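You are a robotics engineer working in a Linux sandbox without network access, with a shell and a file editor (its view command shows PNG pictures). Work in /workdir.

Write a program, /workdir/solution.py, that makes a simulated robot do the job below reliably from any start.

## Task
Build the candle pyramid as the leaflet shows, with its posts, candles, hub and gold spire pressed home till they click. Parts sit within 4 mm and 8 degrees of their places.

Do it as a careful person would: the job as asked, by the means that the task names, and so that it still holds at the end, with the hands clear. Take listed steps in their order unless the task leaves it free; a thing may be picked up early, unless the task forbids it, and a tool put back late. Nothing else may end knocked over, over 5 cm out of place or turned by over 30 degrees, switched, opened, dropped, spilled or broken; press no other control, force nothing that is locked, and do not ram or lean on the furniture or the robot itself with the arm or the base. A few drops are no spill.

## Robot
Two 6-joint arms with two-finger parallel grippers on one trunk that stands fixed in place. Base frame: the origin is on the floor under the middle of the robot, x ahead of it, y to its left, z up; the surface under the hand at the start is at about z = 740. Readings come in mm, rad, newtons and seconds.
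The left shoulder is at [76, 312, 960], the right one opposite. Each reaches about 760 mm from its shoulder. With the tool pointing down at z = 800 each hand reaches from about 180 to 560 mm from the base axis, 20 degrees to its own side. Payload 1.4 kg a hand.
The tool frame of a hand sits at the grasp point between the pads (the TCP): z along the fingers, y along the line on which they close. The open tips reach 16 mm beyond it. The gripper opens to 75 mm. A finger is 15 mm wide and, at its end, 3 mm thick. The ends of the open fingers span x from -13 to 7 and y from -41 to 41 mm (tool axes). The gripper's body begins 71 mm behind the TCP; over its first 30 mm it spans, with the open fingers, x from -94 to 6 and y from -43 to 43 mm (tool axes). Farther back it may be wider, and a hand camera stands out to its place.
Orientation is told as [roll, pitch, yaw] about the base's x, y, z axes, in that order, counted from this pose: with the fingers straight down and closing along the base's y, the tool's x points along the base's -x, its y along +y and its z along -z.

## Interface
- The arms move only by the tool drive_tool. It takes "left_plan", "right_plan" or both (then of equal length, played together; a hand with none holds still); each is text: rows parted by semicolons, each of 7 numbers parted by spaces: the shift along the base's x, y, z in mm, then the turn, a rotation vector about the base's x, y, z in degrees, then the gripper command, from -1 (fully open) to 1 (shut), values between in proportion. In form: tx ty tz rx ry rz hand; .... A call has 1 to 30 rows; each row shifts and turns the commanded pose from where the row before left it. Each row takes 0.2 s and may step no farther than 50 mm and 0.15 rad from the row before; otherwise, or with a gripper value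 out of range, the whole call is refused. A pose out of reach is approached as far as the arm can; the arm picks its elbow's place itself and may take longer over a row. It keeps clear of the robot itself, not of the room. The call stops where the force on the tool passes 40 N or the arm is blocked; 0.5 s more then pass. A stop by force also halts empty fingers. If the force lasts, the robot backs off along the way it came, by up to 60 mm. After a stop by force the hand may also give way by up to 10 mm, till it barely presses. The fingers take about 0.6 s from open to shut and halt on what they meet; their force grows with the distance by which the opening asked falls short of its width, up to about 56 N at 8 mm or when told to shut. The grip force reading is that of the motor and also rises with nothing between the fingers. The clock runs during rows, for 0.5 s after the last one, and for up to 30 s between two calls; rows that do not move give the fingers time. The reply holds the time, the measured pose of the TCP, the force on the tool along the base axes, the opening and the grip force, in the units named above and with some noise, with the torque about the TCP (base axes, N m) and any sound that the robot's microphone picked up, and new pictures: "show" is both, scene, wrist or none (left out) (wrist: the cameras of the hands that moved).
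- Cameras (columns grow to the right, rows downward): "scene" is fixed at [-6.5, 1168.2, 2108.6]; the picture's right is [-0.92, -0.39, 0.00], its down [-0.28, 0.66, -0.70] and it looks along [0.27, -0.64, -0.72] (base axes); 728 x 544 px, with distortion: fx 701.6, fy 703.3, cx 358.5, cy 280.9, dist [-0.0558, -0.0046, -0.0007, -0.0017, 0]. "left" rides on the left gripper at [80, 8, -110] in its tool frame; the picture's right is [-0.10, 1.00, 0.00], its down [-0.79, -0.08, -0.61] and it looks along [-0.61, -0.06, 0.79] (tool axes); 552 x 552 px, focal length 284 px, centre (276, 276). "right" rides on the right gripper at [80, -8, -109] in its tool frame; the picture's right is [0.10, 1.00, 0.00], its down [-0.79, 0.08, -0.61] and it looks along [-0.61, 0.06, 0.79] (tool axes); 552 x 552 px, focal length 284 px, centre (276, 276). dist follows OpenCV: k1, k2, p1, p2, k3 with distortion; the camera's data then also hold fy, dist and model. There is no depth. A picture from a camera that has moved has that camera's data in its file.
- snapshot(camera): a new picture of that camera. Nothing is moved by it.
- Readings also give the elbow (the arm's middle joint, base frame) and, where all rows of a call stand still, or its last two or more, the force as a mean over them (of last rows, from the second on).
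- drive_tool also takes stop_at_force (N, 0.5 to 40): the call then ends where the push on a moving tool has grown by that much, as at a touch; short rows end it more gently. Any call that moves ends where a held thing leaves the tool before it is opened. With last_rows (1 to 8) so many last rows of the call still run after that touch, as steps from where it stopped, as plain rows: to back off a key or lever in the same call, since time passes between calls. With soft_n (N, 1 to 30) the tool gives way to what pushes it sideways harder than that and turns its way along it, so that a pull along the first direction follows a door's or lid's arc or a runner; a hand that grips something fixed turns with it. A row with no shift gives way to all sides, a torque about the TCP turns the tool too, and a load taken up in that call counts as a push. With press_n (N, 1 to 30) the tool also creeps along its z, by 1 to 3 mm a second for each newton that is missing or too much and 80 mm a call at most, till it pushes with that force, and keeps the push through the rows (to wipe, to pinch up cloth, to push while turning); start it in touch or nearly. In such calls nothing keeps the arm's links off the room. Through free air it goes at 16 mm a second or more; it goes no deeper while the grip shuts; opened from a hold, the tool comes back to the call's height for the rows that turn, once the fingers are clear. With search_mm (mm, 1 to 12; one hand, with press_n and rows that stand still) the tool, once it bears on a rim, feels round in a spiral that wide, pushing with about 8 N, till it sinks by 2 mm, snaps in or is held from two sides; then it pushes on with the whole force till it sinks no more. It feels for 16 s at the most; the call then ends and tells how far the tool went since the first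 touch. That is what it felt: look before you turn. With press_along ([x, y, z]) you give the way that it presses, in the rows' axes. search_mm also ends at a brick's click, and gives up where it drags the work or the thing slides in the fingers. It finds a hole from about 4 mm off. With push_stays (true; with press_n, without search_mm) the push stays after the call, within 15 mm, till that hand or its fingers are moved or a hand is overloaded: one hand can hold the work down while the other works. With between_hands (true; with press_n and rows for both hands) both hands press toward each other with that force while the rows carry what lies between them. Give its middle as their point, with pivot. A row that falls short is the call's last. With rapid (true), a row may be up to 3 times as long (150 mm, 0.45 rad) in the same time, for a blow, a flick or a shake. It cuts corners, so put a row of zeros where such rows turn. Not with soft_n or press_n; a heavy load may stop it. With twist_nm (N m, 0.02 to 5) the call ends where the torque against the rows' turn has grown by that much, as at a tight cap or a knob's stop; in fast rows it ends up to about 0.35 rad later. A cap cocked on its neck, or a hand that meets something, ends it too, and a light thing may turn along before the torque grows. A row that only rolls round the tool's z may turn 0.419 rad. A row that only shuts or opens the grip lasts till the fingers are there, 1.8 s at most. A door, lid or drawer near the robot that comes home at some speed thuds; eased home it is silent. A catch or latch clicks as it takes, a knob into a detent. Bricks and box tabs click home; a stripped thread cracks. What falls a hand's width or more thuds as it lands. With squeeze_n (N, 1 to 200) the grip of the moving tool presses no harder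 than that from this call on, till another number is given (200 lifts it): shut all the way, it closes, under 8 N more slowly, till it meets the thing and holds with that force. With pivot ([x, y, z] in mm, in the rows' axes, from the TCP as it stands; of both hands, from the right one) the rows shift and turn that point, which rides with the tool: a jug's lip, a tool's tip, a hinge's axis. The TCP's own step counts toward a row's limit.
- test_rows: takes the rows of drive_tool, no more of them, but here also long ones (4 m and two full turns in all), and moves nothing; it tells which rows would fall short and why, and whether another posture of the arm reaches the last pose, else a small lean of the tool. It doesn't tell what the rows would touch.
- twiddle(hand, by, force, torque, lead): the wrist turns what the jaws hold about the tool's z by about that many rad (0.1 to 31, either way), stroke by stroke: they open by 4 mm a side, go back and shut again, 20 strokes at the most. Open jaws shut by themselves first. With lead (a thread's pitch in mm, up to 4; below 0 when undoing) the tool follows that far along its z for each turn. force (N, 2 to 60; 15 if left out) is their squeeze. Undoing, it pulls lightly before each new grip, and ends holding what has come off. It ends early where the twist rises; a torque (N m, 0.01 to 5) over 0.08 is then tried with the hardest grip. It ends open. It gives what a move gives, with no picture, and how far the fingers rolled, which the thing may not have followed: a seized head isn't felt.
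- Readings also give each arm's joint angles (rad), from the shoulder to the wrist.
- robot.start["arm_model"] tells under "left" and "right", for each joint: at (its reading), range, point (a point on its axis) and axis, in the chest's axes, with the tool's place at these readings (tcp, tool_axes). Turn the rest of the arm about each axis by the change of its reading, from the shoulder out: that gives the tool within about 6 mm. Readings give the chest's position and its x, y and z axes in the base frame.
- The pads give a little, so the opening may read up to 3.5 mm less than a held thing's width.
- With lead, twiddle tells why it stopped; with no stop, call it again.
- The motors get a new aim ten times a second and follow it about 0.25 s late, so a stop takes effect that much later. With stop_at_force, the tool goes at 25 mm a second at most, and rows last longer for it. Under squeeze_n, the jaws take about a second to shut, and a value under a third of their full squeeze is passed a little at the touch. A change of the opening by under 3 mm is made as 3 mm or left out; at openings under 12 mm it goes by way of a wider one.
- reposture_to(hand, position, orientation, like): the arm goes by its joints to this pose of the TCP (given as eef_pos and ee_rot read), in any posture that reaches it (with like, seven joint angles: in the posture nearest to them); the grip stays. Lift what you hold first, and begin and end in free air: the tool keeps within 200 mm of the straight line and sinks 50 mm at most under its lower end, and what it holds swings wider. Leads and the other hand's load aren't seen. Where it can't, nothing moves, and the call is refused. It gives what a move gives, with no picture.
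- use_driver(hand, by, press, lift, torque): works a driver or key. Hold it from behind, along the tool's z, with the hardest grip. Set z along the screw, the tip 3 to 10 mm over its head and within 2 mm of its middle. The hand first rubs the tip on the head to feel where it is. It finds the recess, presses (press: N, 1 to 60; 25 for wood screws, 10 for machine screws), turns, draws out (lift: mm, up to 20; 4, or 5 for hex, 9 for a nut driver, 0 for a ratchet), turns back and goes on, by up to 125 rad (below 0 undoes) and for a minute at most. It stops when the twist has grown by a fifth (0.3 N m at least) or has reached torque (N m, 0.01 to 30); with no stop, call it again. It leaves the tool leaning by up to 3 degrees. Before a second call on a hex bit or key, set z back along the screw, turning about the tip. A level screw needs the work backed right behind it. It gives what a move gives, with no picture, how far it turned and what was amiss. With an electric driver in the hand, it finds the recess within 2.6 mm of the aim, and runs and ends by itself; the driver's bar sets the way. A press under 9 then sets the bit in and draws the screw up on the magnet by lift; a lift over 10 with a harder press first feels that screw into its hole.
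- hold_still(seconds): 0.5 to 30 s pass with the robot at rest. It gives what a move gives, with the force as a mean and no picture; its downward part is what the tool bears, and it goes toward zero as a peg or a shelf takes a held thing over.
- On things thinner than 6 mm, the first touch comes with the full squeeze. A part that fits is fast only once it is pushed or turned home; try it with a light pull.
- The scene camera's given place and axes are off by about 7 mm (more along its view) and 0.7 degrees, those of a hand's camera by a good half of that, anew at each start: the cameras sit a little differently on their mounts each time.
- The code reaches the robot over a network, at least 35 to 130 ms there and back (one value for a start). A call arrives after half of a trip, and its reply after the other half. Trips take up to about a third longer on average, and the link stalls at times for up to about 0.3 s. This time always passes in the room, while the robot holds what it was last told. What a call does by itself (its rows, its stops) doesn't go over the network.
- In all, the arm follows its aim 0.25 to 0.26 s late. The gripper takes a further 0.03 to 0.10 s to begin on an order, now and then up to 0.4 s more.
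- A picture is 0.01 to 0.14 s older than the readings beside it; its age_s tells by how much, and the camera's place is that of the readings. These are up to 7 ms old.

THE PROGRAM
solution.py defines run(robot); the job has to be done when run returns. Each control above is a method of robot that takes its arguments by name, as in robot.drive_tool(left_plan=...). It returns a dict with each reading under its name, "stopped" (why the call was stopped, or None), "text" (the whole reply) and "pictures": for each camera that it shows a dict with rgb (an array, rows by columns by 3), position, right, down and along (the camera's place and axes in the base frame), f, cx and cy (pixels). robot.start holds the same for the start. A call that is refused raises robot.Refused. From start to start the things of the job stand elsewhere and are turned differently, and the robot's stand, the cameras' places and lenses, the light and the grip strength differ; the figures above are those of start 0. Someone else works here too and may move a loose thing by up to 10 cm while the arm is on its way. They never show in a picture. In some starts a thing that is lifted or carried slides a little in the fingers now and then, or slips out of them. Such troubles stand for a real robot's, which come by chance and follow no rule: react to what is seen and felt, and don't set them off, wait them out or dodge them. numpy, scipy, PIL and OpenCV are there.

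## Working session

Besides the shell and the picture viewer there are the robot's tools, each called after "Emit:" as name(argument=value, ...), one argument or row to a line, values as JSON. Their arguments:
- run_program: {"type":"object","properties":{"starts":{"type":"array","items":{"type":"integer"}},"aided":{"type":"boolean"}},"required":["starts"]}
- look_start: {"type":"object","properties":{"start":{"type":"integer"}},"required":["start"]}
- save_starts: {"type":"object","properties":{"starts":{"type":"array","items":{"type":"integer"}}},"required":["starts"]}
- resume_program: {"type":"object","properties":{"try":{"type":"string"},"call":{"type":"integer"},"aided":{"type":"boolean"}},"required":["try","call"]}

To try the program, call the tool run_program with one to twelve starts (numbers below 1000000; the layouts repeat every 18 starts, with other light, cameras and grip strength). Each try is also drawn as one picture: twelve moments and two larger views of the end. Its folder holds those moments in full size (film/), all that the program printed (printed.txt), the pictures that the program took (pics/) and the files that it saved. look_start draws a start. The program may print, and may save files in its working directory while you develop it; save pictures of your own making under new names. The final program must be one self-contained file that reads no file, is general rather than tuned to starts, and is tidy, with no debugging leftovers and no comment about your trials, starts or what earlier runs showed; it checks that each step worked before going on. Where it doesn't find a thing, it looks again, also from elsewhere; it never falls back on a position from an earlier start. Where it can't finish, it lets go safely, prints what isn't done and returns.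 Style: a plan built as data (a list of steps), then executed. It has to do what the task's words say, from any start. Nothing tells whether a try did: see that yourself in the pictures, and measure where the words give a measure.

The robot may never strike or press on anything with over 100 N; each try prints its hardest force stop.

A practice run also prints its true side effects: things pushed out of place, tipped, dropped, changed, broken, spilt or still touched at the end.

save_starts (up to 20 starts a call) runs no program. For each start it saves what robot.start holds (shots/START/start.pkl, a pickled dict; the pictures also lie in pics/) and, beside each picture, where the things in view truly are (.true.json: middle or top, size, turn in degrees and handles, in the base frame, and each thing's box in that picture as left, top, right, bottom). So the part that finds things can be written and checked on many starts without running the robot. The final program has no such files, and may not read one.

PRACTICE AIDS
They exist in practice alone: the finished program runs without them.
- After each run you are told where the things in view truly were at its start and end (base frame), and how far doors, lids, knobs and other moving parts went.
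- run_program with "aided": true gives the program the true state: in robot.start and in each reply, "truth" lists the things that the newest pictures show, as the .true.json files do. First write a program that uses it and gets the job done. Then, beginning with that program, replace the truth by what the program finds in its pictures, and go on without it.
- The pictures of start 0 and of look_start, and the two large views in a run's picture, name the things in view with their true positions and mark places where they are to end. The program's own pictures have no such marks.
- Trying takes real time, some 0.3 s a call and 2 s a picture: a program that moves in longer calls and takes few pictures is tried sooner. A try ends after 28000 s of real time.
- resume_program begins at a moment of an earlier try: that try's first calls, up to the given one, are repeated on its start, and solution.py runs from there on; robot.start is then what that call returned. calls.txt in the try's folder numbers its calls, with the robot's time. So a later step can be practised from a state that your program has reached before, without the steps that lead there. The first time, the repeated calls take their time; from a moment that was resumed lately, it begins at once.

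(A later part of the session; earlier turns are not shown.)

```bash
cd /workdir; cat src/75_seat.py src/90_plan.py src/95_run.py src/60_sight.py
```

```text
# ---------------------------------------------------------------- setting a held part in its seat

SPOTS = np.mgrid[-6:6.1:0.3, -5.1:5.2:0.3].reshape(2, -1).T     # outward from the arm's foot, and sideways
PRESS = (7, 12, 16, 20, 25, 30)                                 # newtons
SLIDE = 2.5                                                     # how far a part may slide in the fingers on its way
TOUCHES = 20


class Seating:
    """The held part, and the seat on the host that it is to go into."""

    def __init__(self, builder, arm, host, seat):
        self.moves, self.builder, self.arm, self.host, self.seat = builder.moves, builder, arm, host, seat
        self.part, self.kind = arm.load, arm.load.kind
        # From a rim: how far over it the part waits, how far under it a touch is aimed, and from where on it is in.
        self.hover, self.dip, self.past = (2.5, 4.0, 1.6) if self.kind.gentle else (1.8, 5.5, 2.7)
        T = host.pose() @ seat
        x, y = unit(T[:2, 0] if self.kind.lean else T[:2, 3] - arm.foot)
        self.outward = np.array([[x, -y], [y, x]])

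    def goal(self, height, aside=(0, 0)):
        """The tool's pose that holds the part over its seat."""
        T = shifted(self.host.pose() @ self.seat, np.r_[self.outward @ aside, height])
        return self.tipped(T, self.kind.lean)

    def tipped(self, T, angle):
        """The tool's pose when the part has the pose T and is then tipped about its foot."""
        return T @ pose(self.kind.foot, turn((0, angle, 0))) @ pose(-self.kind.foot) @ inverse(self.part.local)

    def offset(self):
        """Where the part's foot is from its seat: outward, sideways and up."""
        way = carry(self.part.pose(), self.kind.foot) - carry(self.host.pose() @ self.seat, self.kind.foot)
        return np.r_[way[:2] @ self.outward, way[2]]

    def foot(self):
        return carry(self.part.local, self.kind.foot)

    def look(self, slide=0.0):
        self.builder.look_at_load(self.arm, slide, self.host)

    def caught(self, starts):
        """For each place of touching down, the chance of dropping into a seat that lies at each spot.

        An arm that is held up on its way down slides outward, so a touch on a firm host sweeps a short line.
        """
        way, (middle, half) = SPOTS - np.reshape(starts, (-1, 1, 2)), (0.3, 1.0) if self.kind.gentle else (1.2, 1.9)
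        return 0.8 * np.exp(-((way[..., 0] - middle) / half) ** 4 - (way[..., 1] / self.kind.play) ** 2)

    def insert(self):
        kind, planned = self.kind, self.goal(0)
        self.moves.travel(self.arm, self.goal(kind.rims[0] + 24))
        if kind.gentle:
            self.builder.stand_by((self.host.pose() @ self.seat)[:3, 3] + UP * kind.rims[0])
        self.look(SLIDE)
        if np.linalg.norm(gap_between(planned, self.goal(0))[:2]) > 25:
            raise Trouble(f"the {self.host.kind.name} has been moved")
        if kind.gentle:
            self.moves.swoop(self.arm, self.goal(kind.rims[0] + 16), 8)
        for rim, floor, stroke in zip(kind.rims, (*np.add(kind.rims[1:], 2), kind.floor), (11, 6)):
            self.enter(rim, floor, stroke)

    def enter(self, rim, floor, stroke):
        """Touches down where the seat is likeliest, given the pictures and the misses, till the part is past the rim."""
        sight, depth = unit(self.arm.camera.pose()[:2, 2]) @ self.outward, 0.75 if self.builder.watcher else 1.1
        belief = (1 + ((SPOTS @ sight / depth) ** 2 + (SPOTS @ (-sight[1], sight[0]) / 0.6) ** 2) / 4) ** -3
        for _ in range(TOUCHES):
            chances = self.caught(SPOTS) @ belief
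            for patience in (0.7, 0.55, 0.3, 0):
                self.moves.swoop(self.arm, self.goal(rim + self.hover, SPOTS[chances.argmax()]), stroke)
                self.look()
                sweep = self.caught(self.offset()[:2])[0]
                if sweep @ belief > patience * chances.max() or self.offset()[2] < rim - 3:
                    break
            self.lower(rim - self.dip)
            if self.offset()[2] > rim - 3.5 and not self.kind.gentle:
                self.moves.coax(self.arm, self.foot(), 5)
            self.builder.shake(self.host)
            if self.offset()[2] < rim - self.past:
                if self.kind.lean:
                    self.moves.line(self.arm, self.tipped(shifted(self.part.pose(), -UP * 3), -self.kind.lean), stride=3, free=False)
                self.sink(floor)
                if self.offset()[2] < rim - 4.5:
                    return
            belief *= 1 - sweep
        raise Trouble(f"the {self.kind.name} does not go into its seat")

    def lower(self, height, back=0.0):
        way = self.offset()[2] - height
        if way > 0:
            goal = shifted(self.arm.pose(), -np.r_[self.outward[:, 0] * back, way])
            self.moves.line(self.arm, goal, stride=2 + way / 12, free=False)

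    def sink(self, floor):
        """Lowers the part till it is down or is held up; by short stages, if it must not be dragged aside."""
        first, stalls, gentle = self.offset(), 0, self.kind.gentle
        for _ in range(8):
            out, _, height = self.offset()
            if height < floor + 2.5 or stalls > gentle or gentle and out > max(first[0], 0) + 2:
                return
            self.lower(max(floor, height - (5.5 if gentle else 99)), np.clip(out - first[0], -1, 1))
            stalls = stalls + 1 if self.offset()[2] > height - 1.2 else 0

    def bottom_out(self):
        """Works the part down to the bottom. One that has to click is pressed harder till it does."""
        kind, world, height = self.kind, self.builder.world, np.inf
        while not world.clicked() and kind.floor + 2.5 + 2 * kind.click < self.offset()[2] < height - 0.3:
            height = self.offset()[2]
            if kind.gentle:
                self.moves.push(self.arm, 3, self.foot())
            else:
                self.moves.coax(self.arm, self.foot(), min(height + 3, 9))
        if not kind.click and not kind.gentle:
            self.moves.push(self.arm, 3, self.foot())
        for force in PRESS if kind.click else ():
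            *aside, height = self.offset()
            if world.clicked() or world.popped or height > 4 + force / 3 or np.linalg.norm(aside) > 7 + force / 2:
                return
            self.moves.push(self.arm, force, self.foot())


# ---------------------------------------------------------------- the plan

class Step:
    """An action of the builder. To fit is to set a part of some kind in a seat on its host."""

    def __init__(self, action, kind=None, host=None, seat=np.eye(4)):
        self.action, self.kind, self.host, self.seat = action, kind, host, seat

    def __str__(self):
        return f"{self.action} the {self.kind.name}" if self.kind else self.action


HUB_SEAT = at(0, 0, SHAFT_TOP, 30 * DEG)
VANE_SEATS = [at(0, 0, HUB_TOP, k * 60 * DEG) @ at(SLOT, 0, 0) @ IN_SLOT for k in (1, 2, 3, 4, 5, 0)]
PLAN = [
    Step("survey"),
    Step("fit", TURNTABLE, BASE, at(0, 0, WASHER_TOP, -40 * DEG)),
    Step("fit", TOADSTOOL, TURNTABLE, at(*PEGS[1], DISC_TOP)),
    *(Step("fit", FIR, TURNTABLE, at(*PEGS[k], DISC_TOP)) for k in (0, 2)),
    Step("aim", VANE, TURNTABLE, HUB_SEAT @ VANE_SEATS[0]),
    *(Step("fit", POST, BASE, at(*HOLES[k], BASE_TOP)) for k in (2, 0, 1)),
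    *(Step("fit", CANDLE, BASE, at(*CUPS[k], 21.6)) for k in (2, 0, 1)),
    Step("fit", CROWN, BASE, at(0, 0, BASE_TOP + POST_TOP)),
    Step("fit", HUB, TURNTABLE, HUB_SEAT),
    *(Step("fit", VANE, HUB, seat) for seat in VANE_SEATS),
    Step("replace", VANE_RACK),
    Step("fit", SPIRE, HUB, at(0, 0, HUB_TOP)),
    Step("align", TURNTABLE),
    Step("finish"),
]


TRIES = 5


def carry_out(builder, step):
    """Does one step; after a trouble it recovers and tries again. Returns the trouble that it gave up on."""
    builder.step, trouble = step, None
    for _ in range(TRIES):
        try:
            if trouble:
                builder.recover(getattr(trouble, "suspect", None))
            builder.secure()
            getattr(builder, step.action)(step)
            return None
        except (Trouble, builder.moves.robot.Refused) as error:
            trouble = error
            print(f"{step}: {error}")
    return trouble


def run(robot):
    builder = Builder(robot)
    for index, step in enumerate(PLAN):
        if carry_out(builder, step):
            print("Not done: " + ", ".join(map(str, PLAN[index:])))
            carry_out(builder, Step("finish"))
            return
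    print("Not done: a post is not home." if builder.world.popped else "The pyramid is built.")


# ---------------------------------------------------------------- seeing

class Trouble(Exception):
    """Something went wrong that a new look, above all at the suspect, and another try may mend."""

    def __init__(self, text, suspect=None):
        super().__init__(text)
        self.suspect = suspect


SEEN, SURE, FOUND = 0.3, 0.45, 0.56     # shares of a model's edges that the picture bears out
PINCH = np.array([0.0, 0.0, 10.0])      # the point of the tool about which a held part may swing
SWINGS = [pose(PINCH, turn((0, angle * DEG, 0))) @ pose(-PINCH) for angle in (0, 12, -12, 24, -24, 36, -36, 48, -48)]
SLIDES = (8, 16, 24, 32, 40)            # by how much it may slide down
LEVELS = [(0, 100, np.inf), (BASE_TOP, 42, 112), (WASHER_TOP + DISC_TOP, 0, 52)]    # height, and from where to where off the axis


def standing(kind):
    """The poses in which a thing may stand on the table at the origin."""
    yaws = np.arange(-45, 46, 9) if kind in RACKS else np.arange(0, max(kind.period / DEG, 1), 12)
    return [at(0, 0, 0, yaw * DEG) for yaw in (yaws if kind not in (HUB, TURNTABLE) else [0])]


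def lying(kind):
    """The poses in which a round thing may lie on its side."""
    skin, tilts = kind.solid.skin, [turn((0, angle * DEG, 0)) for angle in range(80, 110)]
    R = min(tilts, key=lambda R: np.mean(skin @ R[2]) - np.min(skin @ R[2]))
    return [at(0, 0, 0, yaw * DEG) @ pose((-np.mean(skin @ R[0]), 0, -np.min(skin @ R[2])), R) for yaw in range(0, 360, 12)]


def alike(kind, T, near):
    """The pose T, turned about its axis to the like one that is nearest to another pose."""
    R = T[:3, :3].T @ near[:3, :3]
    spin = np.arctan2(R[1, 0] - R[0, 1], R[0, 0] + R[1, 1])
    return T @ at(0, 0, 0, spin - (wrap(spin, kind.period) if kind.period else 0))


def merit(quality, bodies):
    """The share of these bodies' edges that matched, and how many edge points show."""
    pairs = np.array([quality[body] for body in bodies if body in quality]).reshape(-1, 2)
    return pairs[:, 0] @ pairs[:, 1] / max(pairs[:, 1].sum(), 1), pairs[:, 1].sum()


class Sight:
    """Keeps the world up to date with the hand cameras' pictures."""

    def __init__(self, robot, world):
        self.robot, self.world = robot, world
        self.quality = {}
        self.spun = None

    def picture(self, arm):
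        reply = self.robot.snapshot(camera=arm.name)
        self.world.listen(reply)
        view = View(reply["pictures"][arm.name])
        view.arm = arm
        return view

    def calibrate(self, arm):
        """Finds from the fingers' edges how the camera sits on its mount."""
        view = self.picture(arm)
        for _ in range(2):
            self.world.fit(view, arm.fingers)

    def refine(self, view):
        """Fits all parts to the picture, without heeding those that do not match it."""
        world = self.world
        saved = world.save()
        self.quality = world.fit(view, world.parts)
        good = [body for body, (share, _) in self.quality.items() if share > SEEN]
        if len(good) < len(self.quality):
            world.restore(saved)
            self.quality.update(world.fit(view, good))

    def observe(self, arm):
        """Takes a picture and fits all parts to it. A rotor that has been touched may have turned far."""
        world, view = self.world, self.picture(arm)
        for body in world.parts:
            if body.parent is None:
                world.loosen(body, spread(0.1, 0, 0, 0.05))
        saved = world.save()
        self.refine(view)
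        if self.spun and abs(spin := self.best_spin(view, self.spun, 45 * DEG)) > 3 * DEG:
            local = self.spun.local @ at(0, 0, 0, spin)
            world.restore(saved)
            self.spun.local = local
            self.refine(view)
        return view

    def look(self, arm, *needed):
        """Takes a picture. What is not where it was is sought in it; the needed things have to show."""
        world, view, self.spun = self.world, self.observe(arm), None
        for body in [body for body in world.parts if not body.seat and (body.parent is None or body in needed)]:
            share, count = merit(self.quality, [body])
            if share < SURE and count >= (10 if body in needed else 40):
                self.mend(view, body)
        for body in needed:
            if merit(self.quality, world.family(body.chain()[-1]) if body.seat else [body])[0] < SEEN:
                raise Trouble(f"the {body.kind.name} does not show where it should", body)
        return view

    def watch(self, arm, part):
        """Looks from the side at a part in the other hand, whose own camera cannot tell how it leans."""
        if isinstance(part.parent, Arm):
            self.world.loosen(part, np.array([0, 0, 0, 0, 4 * DEG, 0]), pose(PINCH))
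        view = self.observe(arm)
        share, count = merit(self.quality, [part])
        if share < SURE and count >= 25:
            self.mend(view, part)

    def mend(self, view, body):
        """Tries whether a body that matches poorly has slipped a little, has swung or slid in the fingers, or has been moved."""
        family, old = self.world.family(body), body.pose()
        share, count = merit(self.quality, family)
        guesses = [old]
        if isinstance(body.parent, Arm):
            guesses = [body.parent.pose() @ swing @ body.local for swing in SWINGS] + [shifted(old, -UP * way) for way in SLIDES]
        if self.confirm(view, body, body.parent, guesses, max(FOUND, share + 0.1), 0.9 * share * count):
            return
        if body.parent is None and share < SEEN and not lies(old):
            rests = [at(0, 0, 0, heading(old) + k * 9 * DEG) for k in range(-5, 6)] if len(family) > 1 else standing(body.kind)
            self.locate(view, body, rests, within=140)

    def locate(self, view, body, rests, within=np.inf):
        """Seeks a thing that rests in one of these ways, and returns whether it was found."""
        world, old, found = self.world, body.pose(), body.found
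        solids = [(member.solid, inverse(old) @ member.pose()) for member in world.family(body)]
        body.found = False
        world.arrange(view)
        view.balance()
        guesses = []
        for _, guess in candidates(view, unexplained(view), solids, rests):
            for T in self.supported(view, body, guess):
                new = all(np.linalg.norm(gap_between(T, other) * (1, 1, 1, 40, 40, 40)) > 14 for other in guesses)
                if new and 220 < T[0, 3] < 740 and abs(T[1, 3]) < 600 and np.linalg.norm(gap_between(T, old)[:2]) < within:
                    guesses.append(T)
        body.found = found
        return self.confirm(view, body, None, [alike(body.kind, T, old) for T in guesses[:5]])

    def supported(self, view, body, T):
        """The poses, on the line of sight to a pose on the table, at which the table, the base or the disc bears a body."""
        base = self.world.all(BASE)[0]
        if not (base.found and body.kind.rolls):
            return [T]
        middle, poses = carry(T, body.solid.skin).mean(0), []
        sight = view.pose[:3, 3] - middle
        for height, inner, outer in LEVELS:
            shift = sight * height / sight[2]
            if inner <= np.linalg.norm((middle + shift - base.pose()[:3, 3])[:2]) < outer:
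                poses.append(shifted(T, shift))
        return poses

    def confirm(self, view, body, host, guesses, least_share=FOUND, least_edges=8):
        """Puts a thing at that one of some rough poses, on a host or on the table, which the picture bears out."""
        world, family = self.world, self.world.family(body)
        saved, best = world.save(), (0, None)
        for rank, T in enumerate(guesses):
            world.put(body, host, T, spread(2.5, 4)) if host else world.put_as_seen(body, T, view)
            world.fit(view, family)
            if body.kind in (HUB, TURNTABLE) and len(family) == 1:
                body.local = body.local @ at(0, 0, 0, self.best_spin(view, body, body.kind.period / 2))
                world.loosen(body, spread(0, 0, 0, 3), body.local)
            share, count = merit(world.fit(view, family), family)
            if share > least_share and share * count > least_edges and share - 0.003 * rank > best[0]:
                best = share - 0.003 * rank, world.save()
            world.restore(saved)
        if best[1]:
            world.restore(best[1])
            self.refine(view)
        return bool(best[1])

    def match(self, view, bodies):
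        """The share of these bodies' edges that the picture shows just where they are thought to be."""
        self.world.arrange(view)
        trusts = [0.0]
        for body in bodies:
            _, pixels, normals, materials = view.outline(body.solid, body.pose())
            if len(pixels):
                offsets, scores = view.edge_scores(pixels, normals, materials, 4)
                trusts += list(pick_edges(offsets, scores, np.zeros(len(pixels)), np.full(len(pixels), 1.5))[1])
        return np.mean(trusts)

    def best_spin(self, view, body, limit):
        """The turn of a body about its axis with which its pegs, slots and load match the picture best."""
        local, family = body.local, self.world.family(body)
        spins, matches = np.arange(-limit, limit + 0.01, 5 * DEG), []
        for spin in spins:
            body.local = local @ at(0, 0, 0, spin)
            matches.append(self.match(view, family) - 0.01 * abs(spin))
        body.local = local
        self.world.arrange(view)
        return spins[np.argmax(matches)]
```

```bash
cd /workdir; cat src/50_world.py src/55_find.py src/20_shapes.py
```

```text
# ---------------------------------------------------------------- what is known of the world

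def spread(shift, tilt, height=None, spin=None):
    """Standard deviations of a pose: mm sideways and in height, degrees of tilt and of spin."""
    return np.array([shift, shift, shift if height is None else height,
                     tilt * DEG, tilt * DEG, (tilt if spin is None else spin) * DEG])


JITTER = spread(0.15, 0.15)         # by how much one picture misjudges a part, however many edges it shows
EDGE_NOISE, SIZE_NOISE = 0.6, 0.7   # pixels: of one edge point, and of a part's apparent size


class Body:
    """A solid with a pose on its parent: an arm, another body, or the room."""

    def __init__(self, solid, parent=None, local=np.eye(4), kind=None):
        self.solid, self.parent, self.local, self.kind = solid, parent, local, kind
        self.states, self.seat, self.found = None, None, parent is not None
        self.stock = parent, local

    def pose(self):
        return self.local if self.parent is None else self.parent.pose() @ self.local

    def chain(self):
        """This body and the bodies that it rests on."""
        return [self] + (self.parent.chain() if isinstance(self.parent, Body) else [])

    def twist(self, size):
        """The small motion of this body, about the base frame's origin, for each error in the filter."""
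        H = np.zeros((6, size)) if self.parent is None else self.parent.twist(size)
        if self.states is not None:
            T = self.pose()
            H[:, self.states] += adjoint(pose(T[:3, 3], T[:3, :3] @ self.local[:3, :3].T))
        return H


class World:
    """The places of all parts and the errors of the arms and their cameras, with their joint covariance."""

    def __init__(self, start):
        self.covariance = np.zeros((0, 0))
        self.arms = {name: Arm(name, start) for name in HANDS}
        self.bodies, self.kit = [], []
        self.clicks = self.popped = 0       # by the sounds: how many click fits have gone home, and how many are out again
        for name, arm in self.arms.items():
            arm.states = self.grow(ARM_ERRORS)
            arm.camera = self.add(Body(None, arm, inverse(arm.read) @ View(start["pictures"][name]).pose))
            self.loosen(arm.camera, spread(3.5, 0.4))
            arm.fingers = [Body(finger, arm) for finger in FINGERS]
            arm.palm = Body(PALM, arm)
        self.take(start)
        for kind in LOOSE:
            thing = self.add(Body(kind.solid, kind=kind))
            self.kit.append(thing)
            for member, local in RACKS.get(kind, ()):
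                self.kit.append(self.add(Body(member.solid, thing, local, member)))
                self.loosen(self.kit[-1], spread(0.4, 1.5, 0.3))

    @property
    def parts(self):
        return [body for body in self.kit if body.chain()[-1].found]

    def all(self, kind):
        return [body for body in self.kit if body.kind is kind]

    def family(self, body):
        return [other for other in self.kit if body in other.chain()]

    def grow(self, deviations):
        size = len(self.covariance)
        self.covariance = np.pad(self.covariance, (0, len(deviations)))
        self.covariance[size:, size:] = np.diag(np.square(deviations))
        return slice(size, len(self.covariance))

    def add(self, body):
        body.states = self.grow(np.zeros(6))
        self.bodies.append(body)
        return body

    def loosen(self, body, deviations, frame=None):
        """Makes a body's pose less certain; the deviations may be told in some frame on its parent."""
        A = np.eye(6) if frame is None else adjoint(shifted(frame, -body.local[:3, 3]))
        self.covariance[body.states, body.states] += A @ np.diag(deviations ** 2) @ A.T

    def put(self, body, parent, T, deviations, twist=None):
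        """The body is now at about the pose T and rides on this parent.

        What was known of its place is forgotten, unless the twist tells with which errors it goes.
        """
        size = len(self.covariance)
        body.parent, body.local, body.found = parent, T if parent is None else inverse(parent.pose()) @ T, True
        link = np.eye(size)
        link[body.states] = 0
        if twist is not None:
            frame = pose(T[:3, 3], T[:3, :3] @ body.local[:3, :3].T)
            link[body.states] = adjoint(inverse(frame)) @ (twist - (0 if parent is None else parent.twist(size)))
        self.covariance = link @ self.covariance @ link.T
        self.loosen(body, deviations)

    def lose(self, body):
        """Nothing is known of where this body is, but that it was last here."""
        self.put(body, None, body.pose(), np.zeros(6))
        body.found, body.seat = False, None

    def hand_over(self, body, parent, deviations):
        self.put(body, parent, body.pose(), deviations, body.twist(len(self.covariance)))

    def put_as_seen(self, body, T, view):
        """Puts a body on the table where a picture shows it, and so with that camera's errors."""
        ray, follow = T[:3, 3] - view.pose[:3, 3], np.diag([1.0, 1, 1, 0, 0, 1])
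        follow[:3, :3] -= np.outer(ray, UP) / ray[2]
        twist = adjoint(pose(T[:3, 3])) @ follow @ adjoint(pose(-T[:3, 3])) @ view.arm.camera.twist(len(self.covariance))
        self.put(body, None, T, spread(5, 6, 2) if lies(T) else spread(5, 0.05, 0.05, 6), twist)

    def listen(self, reply):
        """A click fit snaps when it goes home, pops when it is levered out, and snaps again when it is back."""
        for sound in re.findall("snap|click|pop", reply["text"].partition("heard")[2]):
            if sound == "pop":
                self.popped += 1
            elif self.popped:
                self.popped -= 1
            else:
                self.clicks += 1

    def clicked(self):
        """Whether the part that is being fitted has clicked."""
        return self.clicks > sum(body.kind.click for body in self.kit if body.seat)

    def take(self, reply):
        for arm in self.arms.values():
            way = arm.take(reply)
            if way > 0.003:
                drift, keep = slice(arm.states.start, arm.states.start + 6), np.exp(-0.02 - way / 0.6)
                arm.errors[:6] *= keep
                self.covariance[drift] *= keep
                self.covariance[:, drift] *= keep
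                self.covariance[drift, drift] += np.diag(DRIFT ** 2) * (1 - keep ** 2) * (1 if arm.angles[2] > 0.9 else 25)
            for side, finger in zip((1, -1), arm.fingers):
                finger.local = at(0, side * arm.gap / 2, 0)

    def save(self):
        places = [(body.parent, body.local, body.found) for body in self.bodies]
        return self.covariance.copy(), [arm.errors.copy() for arm in self.arms.values()], places

    def restore(self, saved):
        self.covariance = saved[0].copy()
        for arm, errors in zip(self.arms.values(), saved[1]):
            arm.errors = errors.copy()
        for body, place in zip(self.bodies, saved[2]):
            body.parent, body.local, body.found = place

    def correct(self, change):
        for arm in self.arms.values():
            arm.errors = arm.errors + change[arm.states]
        for body in self.bodies:
            if change[body.states].any():
                body.local = moved(body.local, change[body.states])

    def arrange(self, view):
        grippers = [body for arm in self.arms.values() for body in arm.fingers + [arm.palm]]
        view.pose = view.arm.camera.pose()
        view.arrange([(body.solid, body.pose()) for body in self.parts + grippers])

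    def fit(self, view, bodies):
        """Refines everything by the edges of these bodies in the picture. Returns how well each one matches."""
        size = len(self.covariance)
        total, quality, doubt = np.zeros(size), {}, None
        for narrowing in (1, 0.35, 0.1, 0):
            self.arrange(view)
            view.balance()
            camera = view.arm.camera.twist(size)
            seen, H, lines, jitter = [], [], [], []
            for body in bodies:
                T = body.pose()
                points, pixels, normals, materials = view.outline(body.solid, T)
                if len(points) >= 10:
                    slope = view.edge_jacobian(points, normals)
                    seen.append(body)
                    H.append(adjoint(pose(-T[:3, 3])) @ (body.twist(size) - camera))
                    lines.append((np.c_[slope, np.cross(points - T[:3, 3], slope)], pixels, normals, materials))
                    ray = np.r_[points.mean(0) - view.pose[:3, 3], 0, 0, 0] * SIZE_NOISE / np.linalg.norm(pixels.std(0))
                    jitter.append(np.diag(JITTER ** 2) + np.outer(ray, ray))
            if not seen:
                return {}
            H = np.vstack(H)
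            doubt = H @ self.covariance @ H.T + block_diag(*jitter)
            blocks = [slice(6 * k, 6 * k + 6) for k in range(len(seen))]
            edges = []
            for block, (J, pixels, normals, materials) in zip(blocks, lines):
                blur = np.clip(narrowing * np.sqrt(np.einsum("ni,ij,nj", J, doubt[block, block], J) / len(J)), 0.8, 22)
                edges.append((J, blur, *view.edge_scores(pixels, normals, materials, round(2.5 * blur) + 3 + round(4 * narrowing))))
            shift = np.zeros(len(H))
            for cooling in np.geomspace(1.5, 0.25, 6):
                information, pull = np.zeros_like(doubt), np.zeros(len(H))
                for body, block, (J, blur, offsets, scores) in zip(seen, blocks, edges):
                    width = max(cooling * (blur + 2 * narrowing), EDGE_NOISE)
                    found, trust = pick_edges(offsets, scores, J @ shift[block], np.full(len(J), width))
                    weighted = J.T * trust / width ** 2 / max(1, len(J) / 40) ** 0.5
                    information[block, block], pull[block] = weighted @ J, weighted @ found
                    quality[body] = trust.mean(), len(J)
                gain = np.linalg.inv(np.eye(len(H)) + information @ doubt)
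                step = gain @ (pull + information @ H @ total)
                shift = doubt @ step - H @ total
            change = self.covariance @ H.T @ step - total
            self.correct(change)
            total += change
        spill = self.covariance @ H.T
        self.covariance -= spill @ gain @ information @ spill.T
        self.covariance = (self.covariance + self.covariance.T) / 2
        self.arrange(view)
        return {body: quality[body] for body in seen}


def unexplained(view):
    """At every second pixel, how much likelier its colour is on each material than on what the model shows."""
    rgb = cv2.GaussianBlur(view.rgb, (0, 0), 0.6)[::2, ::2]
    colours = colour_space(rgb, view.cloth)
    pixels = np.mgrid[0:view.size[0]:2, 0:view.size[1]:2].T.astype(float)
    shown = np.hstack([view.cast(row.reshape(-1, 2))[1] for row in np.array_split(pixels, 8)]).reshape(rgb.shape[:2])
    shown[shown == ROOM] = CLOTH
    like = {material: likeness(colours, material) + 0.03 for material in range(CLOTH, GRIPPER + 1)}
    near = {material: cv2.dilate(np.uint8(shown == material), np.ones((5, 5))) for material in np.unique(shown)}
    known = np.max([like[material] * near[material] for material in near], 0)
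    hidden = near.get(GRIPPER, 0)
    return {material: np.float32(np.clip(np.log(like[material] / known), -2, 2) * (1 - hidden)) for material in like}


def candidates(view, gains, solids, rests):
    """Poses on the table at which these (solid, pose) pairs would explain the picture, the best first."""
    eye, layout = view.pose[:3, 3], view.layout
    materials = np.concatenate([solid.materials for solid, _ in solids])
    skin = np.vstack([carry(T, solid.skin[::7]) for solid, T in solids])
    promise = np.max([gains[material] for material in set(materials) - {HOLE, STEEL}], 0)

    def on_table(pixels, height):
        rays = view.rays(pixels)
        return eye + rays * ((TABLE + height - eye[2]) / np.minimum(rays[:, 2:], -0.15))

    height = np.mean([carry(rest, skin)[:, 2].mean() for rest in rests])
    spots = on_table(2.0 * np.argwhere(cv2.erode(promise, np.ones((2, 2))) > 1)[:, ::-1], height)
    spots = spots[(abs(spots[:, 0] - 480) < 290) & (abs(spots[:, 1]) < 620) & (np.linalg.norm(spots - eye, axis=1) < 3 * (eye[2] - TABLE))]
    cell = max(40, np.ptp(skin, axis=0).max() / 2.5)
    _, members, counts = np.unique(spots[:, :2] // cell, axis=0, return_inverse=True, return_counts=True)
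    found = []
    for index in np.flatnonzero(counts >= 5):
        spot = spots[members == index].mean(0)
        for rest in rests:
            T = shifted(rest, np.r_[spot[:2] - carry(rest, skin)[:, :2].mean(0), TABLE])
            pixels, depth = view.project(carry(T, skin))
            if depth.min() < 60:
                continue
            low, high = np.int32(pixels.min(0) // 2 - 5), np.int32(pixels.max(0) // 2 + 6)
            view.arrange([(solid, T @ local) for solid, local in solids])
            grid = np.mgrid[low[0]:high[0], low[1]:high[1]].T
            shown = view.cast(2.0 * grid.reshape(-1, 2))[1].reshape(grid.shape[:2])
            body = np.uint8(shown > CLOTH)
            rim = cv2.dilate(body, np.ones((5, 5))) - cv2.dilate(body, np.ones((3, 3)))
            play = int(0.4 * cell * view.focal[0] / depth.mean()) + 2
            size, corner = tuple(high - low + 2 * play), np.float32([[1, 0, play - low[0]], [0, 1, play - low[1]]])
            layers = [(gains[material], shown == material) for material in np.unique(shown[body > 0])]
            layers.append((-promise.clip(0) * float(min(2, 0.7 * body.sum() / max(rim.sum(), 1))), rim))
            score = sum(cv2.matchTemplate(cv2.warpAffine(gain, corner, size), np.float32(mask), cv2.TM_CCORR)
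                        for gain, mask in layers) / max(body.sum(), 12)
            _, best, _, place = cv2.minMaxLoc(score)
            middle = pixels.mean(0, keepdims=True)
            shift = on_table(middle + 2 * (np.array(place) - play), height) - on_table(middle, height)
            found.append((best, shifted(T, shift[0] * (1, 1, 0))))
    view.layout = layout
    return sorted((pair for pair in found if pair[0] > 0.35), key=lambda pair: -pair[0])


# ---------------------------------------------------------------- the kit

BASE_TOP, WASHER_TOP, DISC_TOP, POST_TOP, SHAFT_TOP, HUB_TOP = 19.6, 22.8, 7.6, 125.8, 149.7, 23.6
HOLES, CUPS, PEGS = ring(66.2, 3), ring(88.0, 3, 60 * DEG), ring(31.0, 3, 60 * DEG)
SLOT, RACK_TOP, RACK_SIDES, RACK_SLOTS = 20.0, 23.6, (-18.1, 49.7), 46 * (np.arange(6) - 2.5)


def base_solid():
    solid = Solid().prism(WALNUT, ring(115, 6), 0, BASE_TOP)
    for hole, cup in zip(HOLES, CUPS):
        solid.hole(4.1, BASE_TOP, hole)
        solid.lathe(BRASS, [(BASE_TOP, 16.3), (21.2, 16.3), (21.2, 10.3), (32.5, 10.3)], cup)
    return solid.lathe(BRASS, [(BASE_TOP, 8), (WASHER_TOP, 8)]).lathe(STEEL, [(WASHER_TOP, 2.5), (62, 2.5), (64, 1)])


def turntable_solid():
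    solid = Solid().lathe(WHITE, [(0, 46), (DISC_TOP, 46)])
    for peg in PEGS:
        solid.lathe(MAPLE, [(DISC_TOP, 2.3), (13.7, 2.3), (14.7, 1.3)], peg)
    return solid.lathe(MAPLE, [(DISC_TOP, 8.9), (51.5, 8.9), (57.8, 6.1), (SHAFT_TOP, 6.1), (SHAFT_TOP, 3.9),
                               (161, 3.9), (162, 2.9)])


def crown_solid():
    solid = Solid()
    outline = [(0, 0), (11.7, -20.2), (69.7, -11.7), (78.2, -5.4), (78.2, 5.4), (69.7, 11.7), (11.7, 20.2)]
    for k, hole in enumerate(HOLES):
        solid.prism(WALNUT, outline, 0, 10, at(0, 0, 0, k * 120 * DEG)).hole(3.8, 10, hole)
    return solid.hole(7.4, 10)


def hub_solid():
    solid = Solid().lathe(RED, [(0, 28.6), (HUB_TOP, 28.6)]).lathe(MAPLE, [(HUB_TOP, 2.9), (31, 2.9), (32, 1.9)])
    for k in range(6):
        solid.slot(at(0, 0, HUB_TOP, k * 60 * DEG) @ at(SLOT, 0, 0))
    return solid


def vane_solid():
    blade = [(16, -6.1), (74.5, -21), (85.7, -12), (85.7, 12), (74.5, 21), (16, 6.1)]
    solid = Solid(angular=True).block(MAPLE, (-5, 16.4), (-4.9, 4.9), (0, 15.3)).block(MAPLE, (-5, 5), (-2.2, 2.2), (-16.5, 0))
    return solid.prism(MAPLE, blade, -1, 1, pose((0, 0, 9.8), turn((34 * DEG, 0, 0))))


def vane_rack_solid():
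    solid = Solid(angular=True).block(CHERRY, RACK_SIDES, (-137.7, 137.7), (0, RACK_TOP))
    for y in RACK_SLOTS:
        solid.slot(at(0, y, RACK_TOP))
    return solid


def finger_solid(side):
    """A finger, by its cross sections: place along the tool, far and near edge, inner and outer face."""
    sections = [(16, -3.7, 6.5, 0, 2.8), (4, -14.8, 6.5, 0, 4.9), (-12, -29.2, 7, 0.8, 7.5), (-32, -46.7, 7, 1.9, 16),
                (-48, -52, 6.5, 1.5, 20), (-60, -94, 7, 2, 24), (-68, -94, 7, 2, 24)]
    rims = [np.array([(far, inner, z), (near, inner, z), (near, outer, z),
                      (far, inner + max(2, (outer - inner) * (0.6 if z > -50 else 1)), z)]) * (1, side, 1)
            for z, far, near, inner, outer in sections]
    solid = Solid()
    for k, pair in enumerate(zip(rims, rims[1:])):
        solid.slab(GRIPPER, *pair) if k < 3 else solid.piece(GRIPPER, np.vstack(pair))
    return solid


FINGERS = [finger_solid(side).done(4) for side in (1, -1)]
PALM = Solid().block(GRIPPER, (-80, 7), (-43, 43), (-88, -62)).lathe(GRIPPER, [(-260, 36), (-88, 30)], (-44, 0)).done(9)
CAMERA = Solid().block(GRIPPER, (66, 108), (-24, 24), (-142, -98)).block(GRIPPER, (0, 70), (-14, 14), (-142, -112)).done(8)


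WOOD = 6e-6     # newtons per cubic mm


class Kind:
    """A kind of thing.

    period: the turn about its axis after which it looks the same (0: any turn)
    holds: where the fingertips may lie on it, as (forward, height), the best first
    width: across the fingers; headings: from how many sides it can be gripped
    pitch: the least forward lean of the fingers at which a touch on its seat does not tip it in the grip
    rims: at which heights over its seat it may catch on its way down; play: how far aside it still goes in
    floor: how far over its seat the fingers aim to bring it, before it is let go or pressed
    lean: by how much it is tipped forward, so that one edge of its foot goes in first
    click: whether it is pressed home; gentle: whether a drag on its seat would lever the posts out
    """

    def __init__(self, name, solid, period=0.0, holds=(), width=0.0, headings=36, pitch=0.0, rims=(0.0,), play=0.9,
                 floor=-1.0, lean=0.0, click=False, gentle=False):
        self.name, self.solid, self.period = name, solid.done(), period * DEG
        self.holds, self.width, self.headings, self.pitch = holds, width, headings, pitch * DEG
        self.rims, self.play, self.floor, self.lean = rims, play, floor, lean * DEG
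        self.click, self.gentle = click, gentle
        self.foot, self.weight = UP * solid.skin[:, 2].min(), WOOD * solid.volume
        self.stands, self.rolls = self.foot[2] > -1, headings > 3 and 0 < width < 30


BASE = Kind("base", base_solid(), 120)
POST_RACK = Kind("post rack", Solid().block(CHERRY, (-51.9, 51.9), (-80, 80), (0, 17.9)), 360)
VANE_RACK = Kind("vane rack", vane_rack_solid(), 360)
TURNTABLE = Kind("turntable", turntable_solid(), 120, [(0, 85), (0, 100), (0, 120)], 12, rims=[42])
FIR = Kind("fir", Solid().lathe(MAPLE, [(0, 10.1), (9.8, 10.1)]).lathe(
    GREEN, [(9.8, 11.9), (22.8, 7.1), (22.8, 10.1), (35.8, 5), (35.8, 7.7), (54, 0.6)]), 0, [(0, 3.5), (0, 16.5)], 23, rims=[7])
TOADSTOOL = Kind("toadstool", Solid().lathe(MAPLE, [(0, 10.1), (9.6, 10.1)]).lathe(WHITE, [(9.6, 7), (27.6, 5.6)]).lathe(
    RED, [(27.6, 12.5), (32.6, 11.3), (37.7, 7.8), (41, 1)]), 0, [(0, 17)], 25, rims=[7])
POST = Kind("post", Solid().lathe(MAPLE, [
    (-9, 2.9), (-8, 3.9), (0, 3.9), (0, 9), (16.7, 9), (23.3, 6.2), (49, 7.6), (99, 6.1), (108.7, 7.4), (POST_TOP, 7.4),
    (POST_TOP, 3), (136, 3), (137, 2)]), 0, [(0, 55), (0, 72), (0, 102)], 15, rims=[9], click=True)
CANDLE = Kind("candle", Solid().lathe(RED, [(0, 6.8), (63.7, 6.8), (70, 3)]).lathe(STEEL, [(70, 0.7), (78, 0.7)]), 0, [(0, 32), (0, 44)], 13.6,
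              rims=[11], click=True)
CROWN = Kind("crown plate", crown_solid(), 120, [(24, 1.5), (42, 1.5)], 34.5, 3, pitch=33, rims=[26.9, 11.2],
             floor=3, gentle=True)
HUB = Kind("hub", hub_solid(), 60, [(0, 5)], 57, rims=[12], floor=1.5, click=True, gentle=True)
VANE = Kind("vane", vane_solid(), 360, [(8.5, 3.5)], 10, 1, rims=[15.5], play=0.55, lean=5, gentle=True)
SPIRE = Kind("spire", Solid().lathe(BRASS, [
    (0, 7.6), (10.4, 7.6), (15, 4.4), (22, 7.6), (27.7, 7.9), (32.2, 5.2), (34.6, 2.9), (48.7, 1)]), 0, [(0, 19)], 15.6,
    rims=[9.5], floor=1.5, click=True, gentle=True)

# Where the open fingers can straddle a seated vane to turn the rotor; the degrees till they touch it, and till it follows.
STRADDLES = {Kind("vane", vane_solid(), 360, [(6, 6)], 10, 1): (7, 15),
             Kind("vane", vane_solid(), 360, [(-68, -5)], 35, 1): (2.5, 6.5)}

# A spot that the shut fingers press on, and where such spots lie on the crown plate: next to the posts.
SPOT = Kind("spot", Solid().lathe(WALNUT, [(-1, 1), (0, 1)]), 0, [(0, 0)])
OVER_POSTS = [at(*spot, 10) for spot in ring(56, 3)]

IN_SLOT = pose((0, 0, 1), turn((0, 2 * DEG, 0)))      # a vane stands a little proud of its slot, and droops
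RACKS = {POST_RACK: [(POST, at(30, y, 17.9)) for y in (-55, 0, 55)] + [(CANDLE, at(-30, y, 6)) for y in (-55, 0, 55)],
         VANE_RACK: [(VANE, at(0, y, RACK_TOP) @ IN_SLOT) for y in RACK_SLOTS]}
LOOSE = [BASE, VANE_RACK, POST_RACK, CROWN, TURNTABLE, HUB, FIR, FIR, TOADSTOOL, SPIRE]
```

```bash
cd /workdir; cat tmp/dev.py; cat tmp/rep.py tmp/ck.py; ls runs | tail -30; df -h . | tail -1
```

```text
# ======== development harness
import pickle, time, os, glob, functools, traceback, sys
np.set_printoptions(linewidth=220, suppress=True, precision=2)
LOG = open('out.txt', 'w'); T0 = time.time(); ST = {'calls': 0, 'time': 0, 'depth': 0, 'pic': 0, 'truth': []}
def note(*a): print('%3d %4d %4d' % (ST['calls'], ST['time'], time.time() - T0), ' ' * ST['depth'], *a, file=LOG, flush=True)
def brief(x):
    if isinstance(x, Arm): return x.name
    if isinstance(x, Body): return x.kind.name if x.kind else '?'
    if isinstance(x, Kind): return x.name
    if isinstance(x, Step): return str(x)
    if isinstance(x, np.ndarray) and x.shape == (4, 4):
        z = x[:3, 2]; return '<%.1f %.1f %.1f p%d h%d>' % (*x[:3, 3], np.degrees(np.arccos(min(1, abs(z[2])))), np.degrees(np.arctan2(x[0, 1] * -1, x[1, 1])))
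    if isinstance(x, (float, np.floating)): return '%.2f' % x
    if isinstance(x, (int, str, bool, np.bool_)) or x is None: return str(x)
    if isinstance(x, tuple) and len(x) < 7: return '(' + ' '.join(map(brief, x)) + ')'
    return ''
def trace(cls, name, after=None):
    f = getattr(cls, name)
    @functools.wraps(f)
    def g(self, *a, **k):
        if after is None: note(name, *map(brief, a))
        ST['depth'] += 1
        try: r = f(self, *a, **k)
        finally: ST['depth'] -= 1
        if after: note(name, *after(self, r, *a, **k))
        return r
    setattr(cls, name, g)
class Spy:
    def __init__(s, robot): s.robot, s.start, s.Refused = robot, robot.start, robot.Refused
    def __getattr__(s, n):
        def call(**k):
            if ST['calls'] > MAX_CALLS: raise Abort
            r = getattr(s.robot, n)(**k); ST['calls'] += 1; ST['time'] = r.get('time', ST['time'])
            if 'left_eef_pos' in r: ST['last'] = (r['time'], r['left_eef_pos'], r['right_eef_pos'])
            extra = [l for l in r['text'].split('\n') if l and not l.startswith(('time', 'left_', 'right_', 'chest', 'picture')) and 'joints allow' not in l and not l.startswith('stops so far')]
            if extra and n != 'snapshot': note('!!', ' / '.join(extra)[:400])
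            if 'truth' in r and r.get('pictures'): ST['truth'] = r['truth']
            return r
        return call
def tip(arm):
    b = arm.load
    return carry(b.pose(), (0, 0, b.solid.skin[:, 2].min())) if b else arm.pose()[:3, 3]
def off(self, arm):
    if not arm.load or 'seat' not in ST or ST['seat'].part is not arm.load: return ''
    return 'OFF %s tilt %.1f' % (ST['seat'].offset(), np.degrees(np.arccos(min(1, arm.load.pose()[2, 2]))))
TRUE = {'pyramid base': (BASE, 32), 'turntable': (TURNTABLE, 81), 'little fir': (FIR, 27), 'little toadstool': (TOADSTOOL, 20.5), 'turned post': (POST, 63.5), 'red candle': (CANDLE, 35), 'fan hub': (HUB, 16)}
_look = Sight.look
def look(self, arm, *needed, f=_look):
    pic = self.picture; keep = []
    self.picture = lambda a: keep.append(pic(a)) or keep[-1]
    try: return f(self, arm, *needed)
    finally:
        del self.picture
        v = keep[0]; self.world.arrange(v); im = cv2.resize(v.rgb.astype('u1')[:, :, ::-1], None, fx=2, fy=2, interpolation=cv2.INTER_CUBIC)
        for b in self.world.parts + arm.fingers:
            for p in v.outline(b.solid, b.pose())[1]: cv2.circle(im, tuple(int(x) for x in ((p + .5) * 2 - .5) * 16), 12, (255, 0, 255), -1, cv2.LINE_AA, 4)
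        cv2.imwrite('v%04d.jpg' % ST['calls'], im[::-1, ::-1][330:])
        pickle.dump((v.rgb.astype('u1'), arm.name, v.pose, arm.pose(), arm.gap, [(b.kind.name, b.pose(), self.quality.get(b), b is arm.load) for b in self.world.parts], ST['truth']), open('p%04d.pkl' % ST['calls'], 'wb'))
        q = self.quality; show = list(needed) + [b for b in q if b not in needed and b.kind and (b.kind is BASE or q[b][0] < SURE and q[b][1] > 30)]
        arm = arm if f is _look else self.world.arms[OTHER_HAND[arm.name]]
        note('look' if f is _look else 'WATCH', arm.name, ' '.join('%s %.2f/%d' % (b.kind.name[:6], *q.get(b, (0, 0))) for b in show), off(self, arm), 'hand %s' % arm.load.local[:3, 3] if arm.load else '')
Sight.look = look; _watch = Sight.watch; Sight.watch = lambda s, a, p: look(s, a, p, f=_watch)
for n in ('reach', 'stroke', 'put_aside', 'aim', 'pick', 'let_go', 'turn_rotor', 'fit', 'align', 'search', 'relay', 'set_down', 'recover', 'survey', 'press_on', 'press_down', 'stand_by', 'shove'):
    if hasattr(Builder, n): trace(Builder, n)
for n in ('enter', 'sink', 'bottom_out'): trace(Seating, n)
_sinit = Seating.__init__
def sinit(self, *a): _sinit(self, *a); ST['seat'] = self; note('seating')
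Seating.__init__ = sinit
_tinit = Trouble.__init__
class Abort(Exception): pass
def tinit(self, *a):
    note('TROUBLE', a[0]); _tinit(self, *a); ST['troubles'] = ST.get('troubles', 0) + 1
    if ST['troubles'] > MAX_TROUBLES: raise Abort
MAX_TROUBLES = 99; MAX_CALLS = 1000
Trouble.__init__ = tinit
trace(Builder, 'misfit', lambda s, r, *a: ('%.2f aside %.2f high %.1f deg, clicks %d popped %d' % (r[0], r[1], r[2] / DEG, s.world.clicks, s.world.popped),))
trace(Builder, 'stroke_plan', lambda s, r, *a: (brief(r),))
trace(Sight, 'best_spin', lambda s, r, *a: ('%.0f' % (r / DEG),))
trace(Moves, 'coax', lambda s, r, arm, *a: ('F', arm.force, off(s, arm)))
trace(Sight, 'confirm', lambda s, r, v, b, h, g, *a: (b.kind.name, brief(h), len(g), r, brief(b.pose()) if r else '', s.quality.get(b) if r else ''))
trace(Sight, 'mend', lambda s, r, v, b: (b.kind.name, s.quality.get(b), brief(b.pose())))
trace(Moves, 'travel', lambda s, r, arm, T: (arm.name, brief(T), gap_between(T, arm.pose())[:3], 'q3 %.2f' % arm.angles[2]))
trace(Moves, 'line', lambda s, r, arm, *T, **k: (brief(T[-1]), 'err', gap_between(T[-1], arm.pose())[:3], 'F', arm.force, off(s, arm)))
trace(Moves, 'push', lambda s, r, arm, f, *a: (f, 'F', arm.force, 'gap', arm.gap, off(s, arm)))
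trace(Moves, 'relax', lambda s, r, arm: ('F', arm.force, off(s, arm)))
trace(Moves, 'grip', lambda s, r, arm, o: (brief(o), 'gap', arm.gap, 'F', arm.force))
DROPS = []; FORCE_DROPS = False
_send = Moves.send
def send(self, arm, commands):
    if arm.load and arm.load.kind.name in DROPS and 'seat' in ST and ST['seat'].part is arm.load and len(commands) > 5:
        DROPS.remove(arm.load.kind.name); f = ST['rng'].uniform(.25, 1); note('FORCED DROP', arm.load.kind.name, '%.2f' % f)
        _send(self, arm, commands[:int(f * len(commands)) + 1]); note('dropped at', brief(arm.load.pose())); self.grip(arm, arm.gap + 10); self.grip(arm, 0.0); raise Trouble('forced drop')
    return _send(self, arm, commands)
Moves.send = send
class Pack(pickle.Pickler):
    def persistent_id(s, o):
        if isinstance(o, (Kind, Solid, Step)): return next(i for i, x in enumerate(shared()) if x is o)
        if isinstance(o, Spy): return 'robot'
        if isinstance(o, type) and o.__name__ in CLASSES: return o.__name__
class Unpack(pickle.Unpickler):
    def persistent_load(s, i): return s.robot if i == 'robot' else globals()[i] if isinstance(i, str) else shared()[i]
CLASSES = 'Builder World Arm Body Sight Moves'.split()
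def shared():
    kinds = [BASE, POST_RACK, VANE_RACK, TURNTABLE, FIR, TOADSTOOL, POST, CANDLE, CROWN, HUB, VANE, SPIRE]
    return kinds + [k.solid for k in kinds] + FINGERS + [PALM] + PLAN
def key(last): return '%.1f_%s' % (last[0], '_'.join('%.0f' % x for x in (*last[1], *last[2])))
def checkpoint(b, index):
    a = b.active; b.moves.send(a, [a.command])
    with open('ck_%s.pkl' % key(ST['last']), 'wb') as f: Pack(f).dump((b, index, ST['calls']))
    note('CHECKPOINT before step', index, 'call', ST['calls'], 'real %d s' % (time.time() - T0))
def begin(robot):
    robot = Spy(robot); st = robot.start
    if st.get('time', 0) > 1:
        now = np.r_[st['time'], st['left_eef_pos'], st['right_eef_pos']]
        far = lambda f: np.abs(np.float64(os.path.basename(f)[3:-4].split('_')) - now).max()
        f = min(sorted(glob.glob('/workdir/runs/*/ck_*.pkl'), reverse=True), key=far); note('resume', f, now); assert far(f) < 4, now
        u = Unpack(open(f, 'rb')); u.robot = robot; b, index, ST['calls'] = u.load(); w = b.world
        if not hasattr(b, 'watcher'):
            b.watcher = None; seated = sum(x.kind.click for x in w.kit if x.seat); w.clicks, w.popped = seated, seated - w.clicks
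        return b, index
    return Builder(robot), -1
def run(robot):
    b, first = begin(robot); first = max(first, 0)
    ST['rng'] = np.random.default_rng(int(abs(robot.start['right_eef_pos'][0] * 1000 + robot.start['left_eef_pos'][1] * 10)))
    if FORCE_DROPS: DROPS.append(str(ST['rng'].choice(['fir', 'fir', 'fir', 'toadstool', 'candle'])))
    try:
        for i in range(first, min(len(PLAN), first + STEPS)):
            note('=== STEP', i, PLAN[i])
            if carry_out(b, PLAN[i]): 
                note('GAVE UP'); print('GAVE UP at', i)
                if not (FORCE_DROPS and PLAN[i].kind in (FIR, TOADSTOOL, CANDLE) and not b.active.load): break
                x = b.spare(PLAN[i].kind)[0]; x.seat = PLAN[i]; x.found = True; b.world.clicks += x.kind.click
            checkpoint(b, i + 1)
    except Exception:
        note(traceback.format_exc()); print(traceback.format_exc()[-300:])
# rebuilds a world and a view from a run's picture dump: replay(run, call)
exec(open('/workdir/tmp/ck.py').read())
_cache = {}
def replay(run, call):
    d = f'/workdir/runs/{run}'
    if run not in _cache: _cache[run] = sorted(glob.glob(d + '/ck_*.pkl'), key=os.path.getmtime)[0]
    b = load(_cache[run]); w = b.world
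    rgb, name, cam, tool, gap, parts, _ = pickle.load(open(f'{d}/p{call:04d}.pkl', 'rb'))
    arm = w.arms[name]; arm.read = tool; arm.errors[:] = 0; arm.angles = arm.solve(tool); arm.effects = arm.error_effects(arm.angles)
    arm.camera.local = inverse(tool) @ cam; arm.gap = gap
    for s, f in zip((1, -1), arm.fingers): f.local = at(0, s * gap / 2, 0)
    w.covariance[:] = 0; w.covariance[arm.states.start:arm.states.start + 6, arm.states.start:arm.states.start + 6] = np.diag(DRIFT ** 2)
    left = list(w.kit)
    for body in left: body.found = False; body.parent = None
    for n, T, q, held in parts:
        body = next(x for x in left if x.kind.name == n); left.remove(body)
        w.put(body, arm if held else None, T, spread(0.4, 1) if held else spread(0.3, 0.2))
        if held: arm.load = body
    v = View(dict(rgb=rgb, f=283.8, cx=276, cy=276, position=cam[:3, 3], right=cam[:3, 0], down=cam[:3, 1], along=cam[:3, 2])); v.arm = arm
    w.arrange(v); v.balance()
    return b, w, arm, v
def looks(run, pattern):
    return [int(l.split()[0]) for l in open(f'/workdir/runs/{run}/out.txt') if all(p in l for p in pattern.split(','))]
exec(open('/workdir/tmp/lib.py').read()); exec(open('/workdir/src/90_plan.py').read())
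_d = open('/workdir/tmp/dev.py').read(); exec(_d[_d.index('class Pack('):_d.index('def key(')])
def load(f):
    u = Unpack(open(f, 'rb')); u.robot = None; return u.load()[0]
027_start110
028_start102
028_start104
029_start11
029_start5
030_start200
030_start201
030_start202
030_start203
030_start204
030_start205
030_start206
030_start207
030_start208
030_start209
030_start210
030_start211
031_start210
032_start300
032_start302
032_start303
032_start304
032_start305
032_start306
032_start307
032_start309
032_start310
032_start311
032_start315
032_start317
/dev/vda        252G   15G   68G  18% /
```

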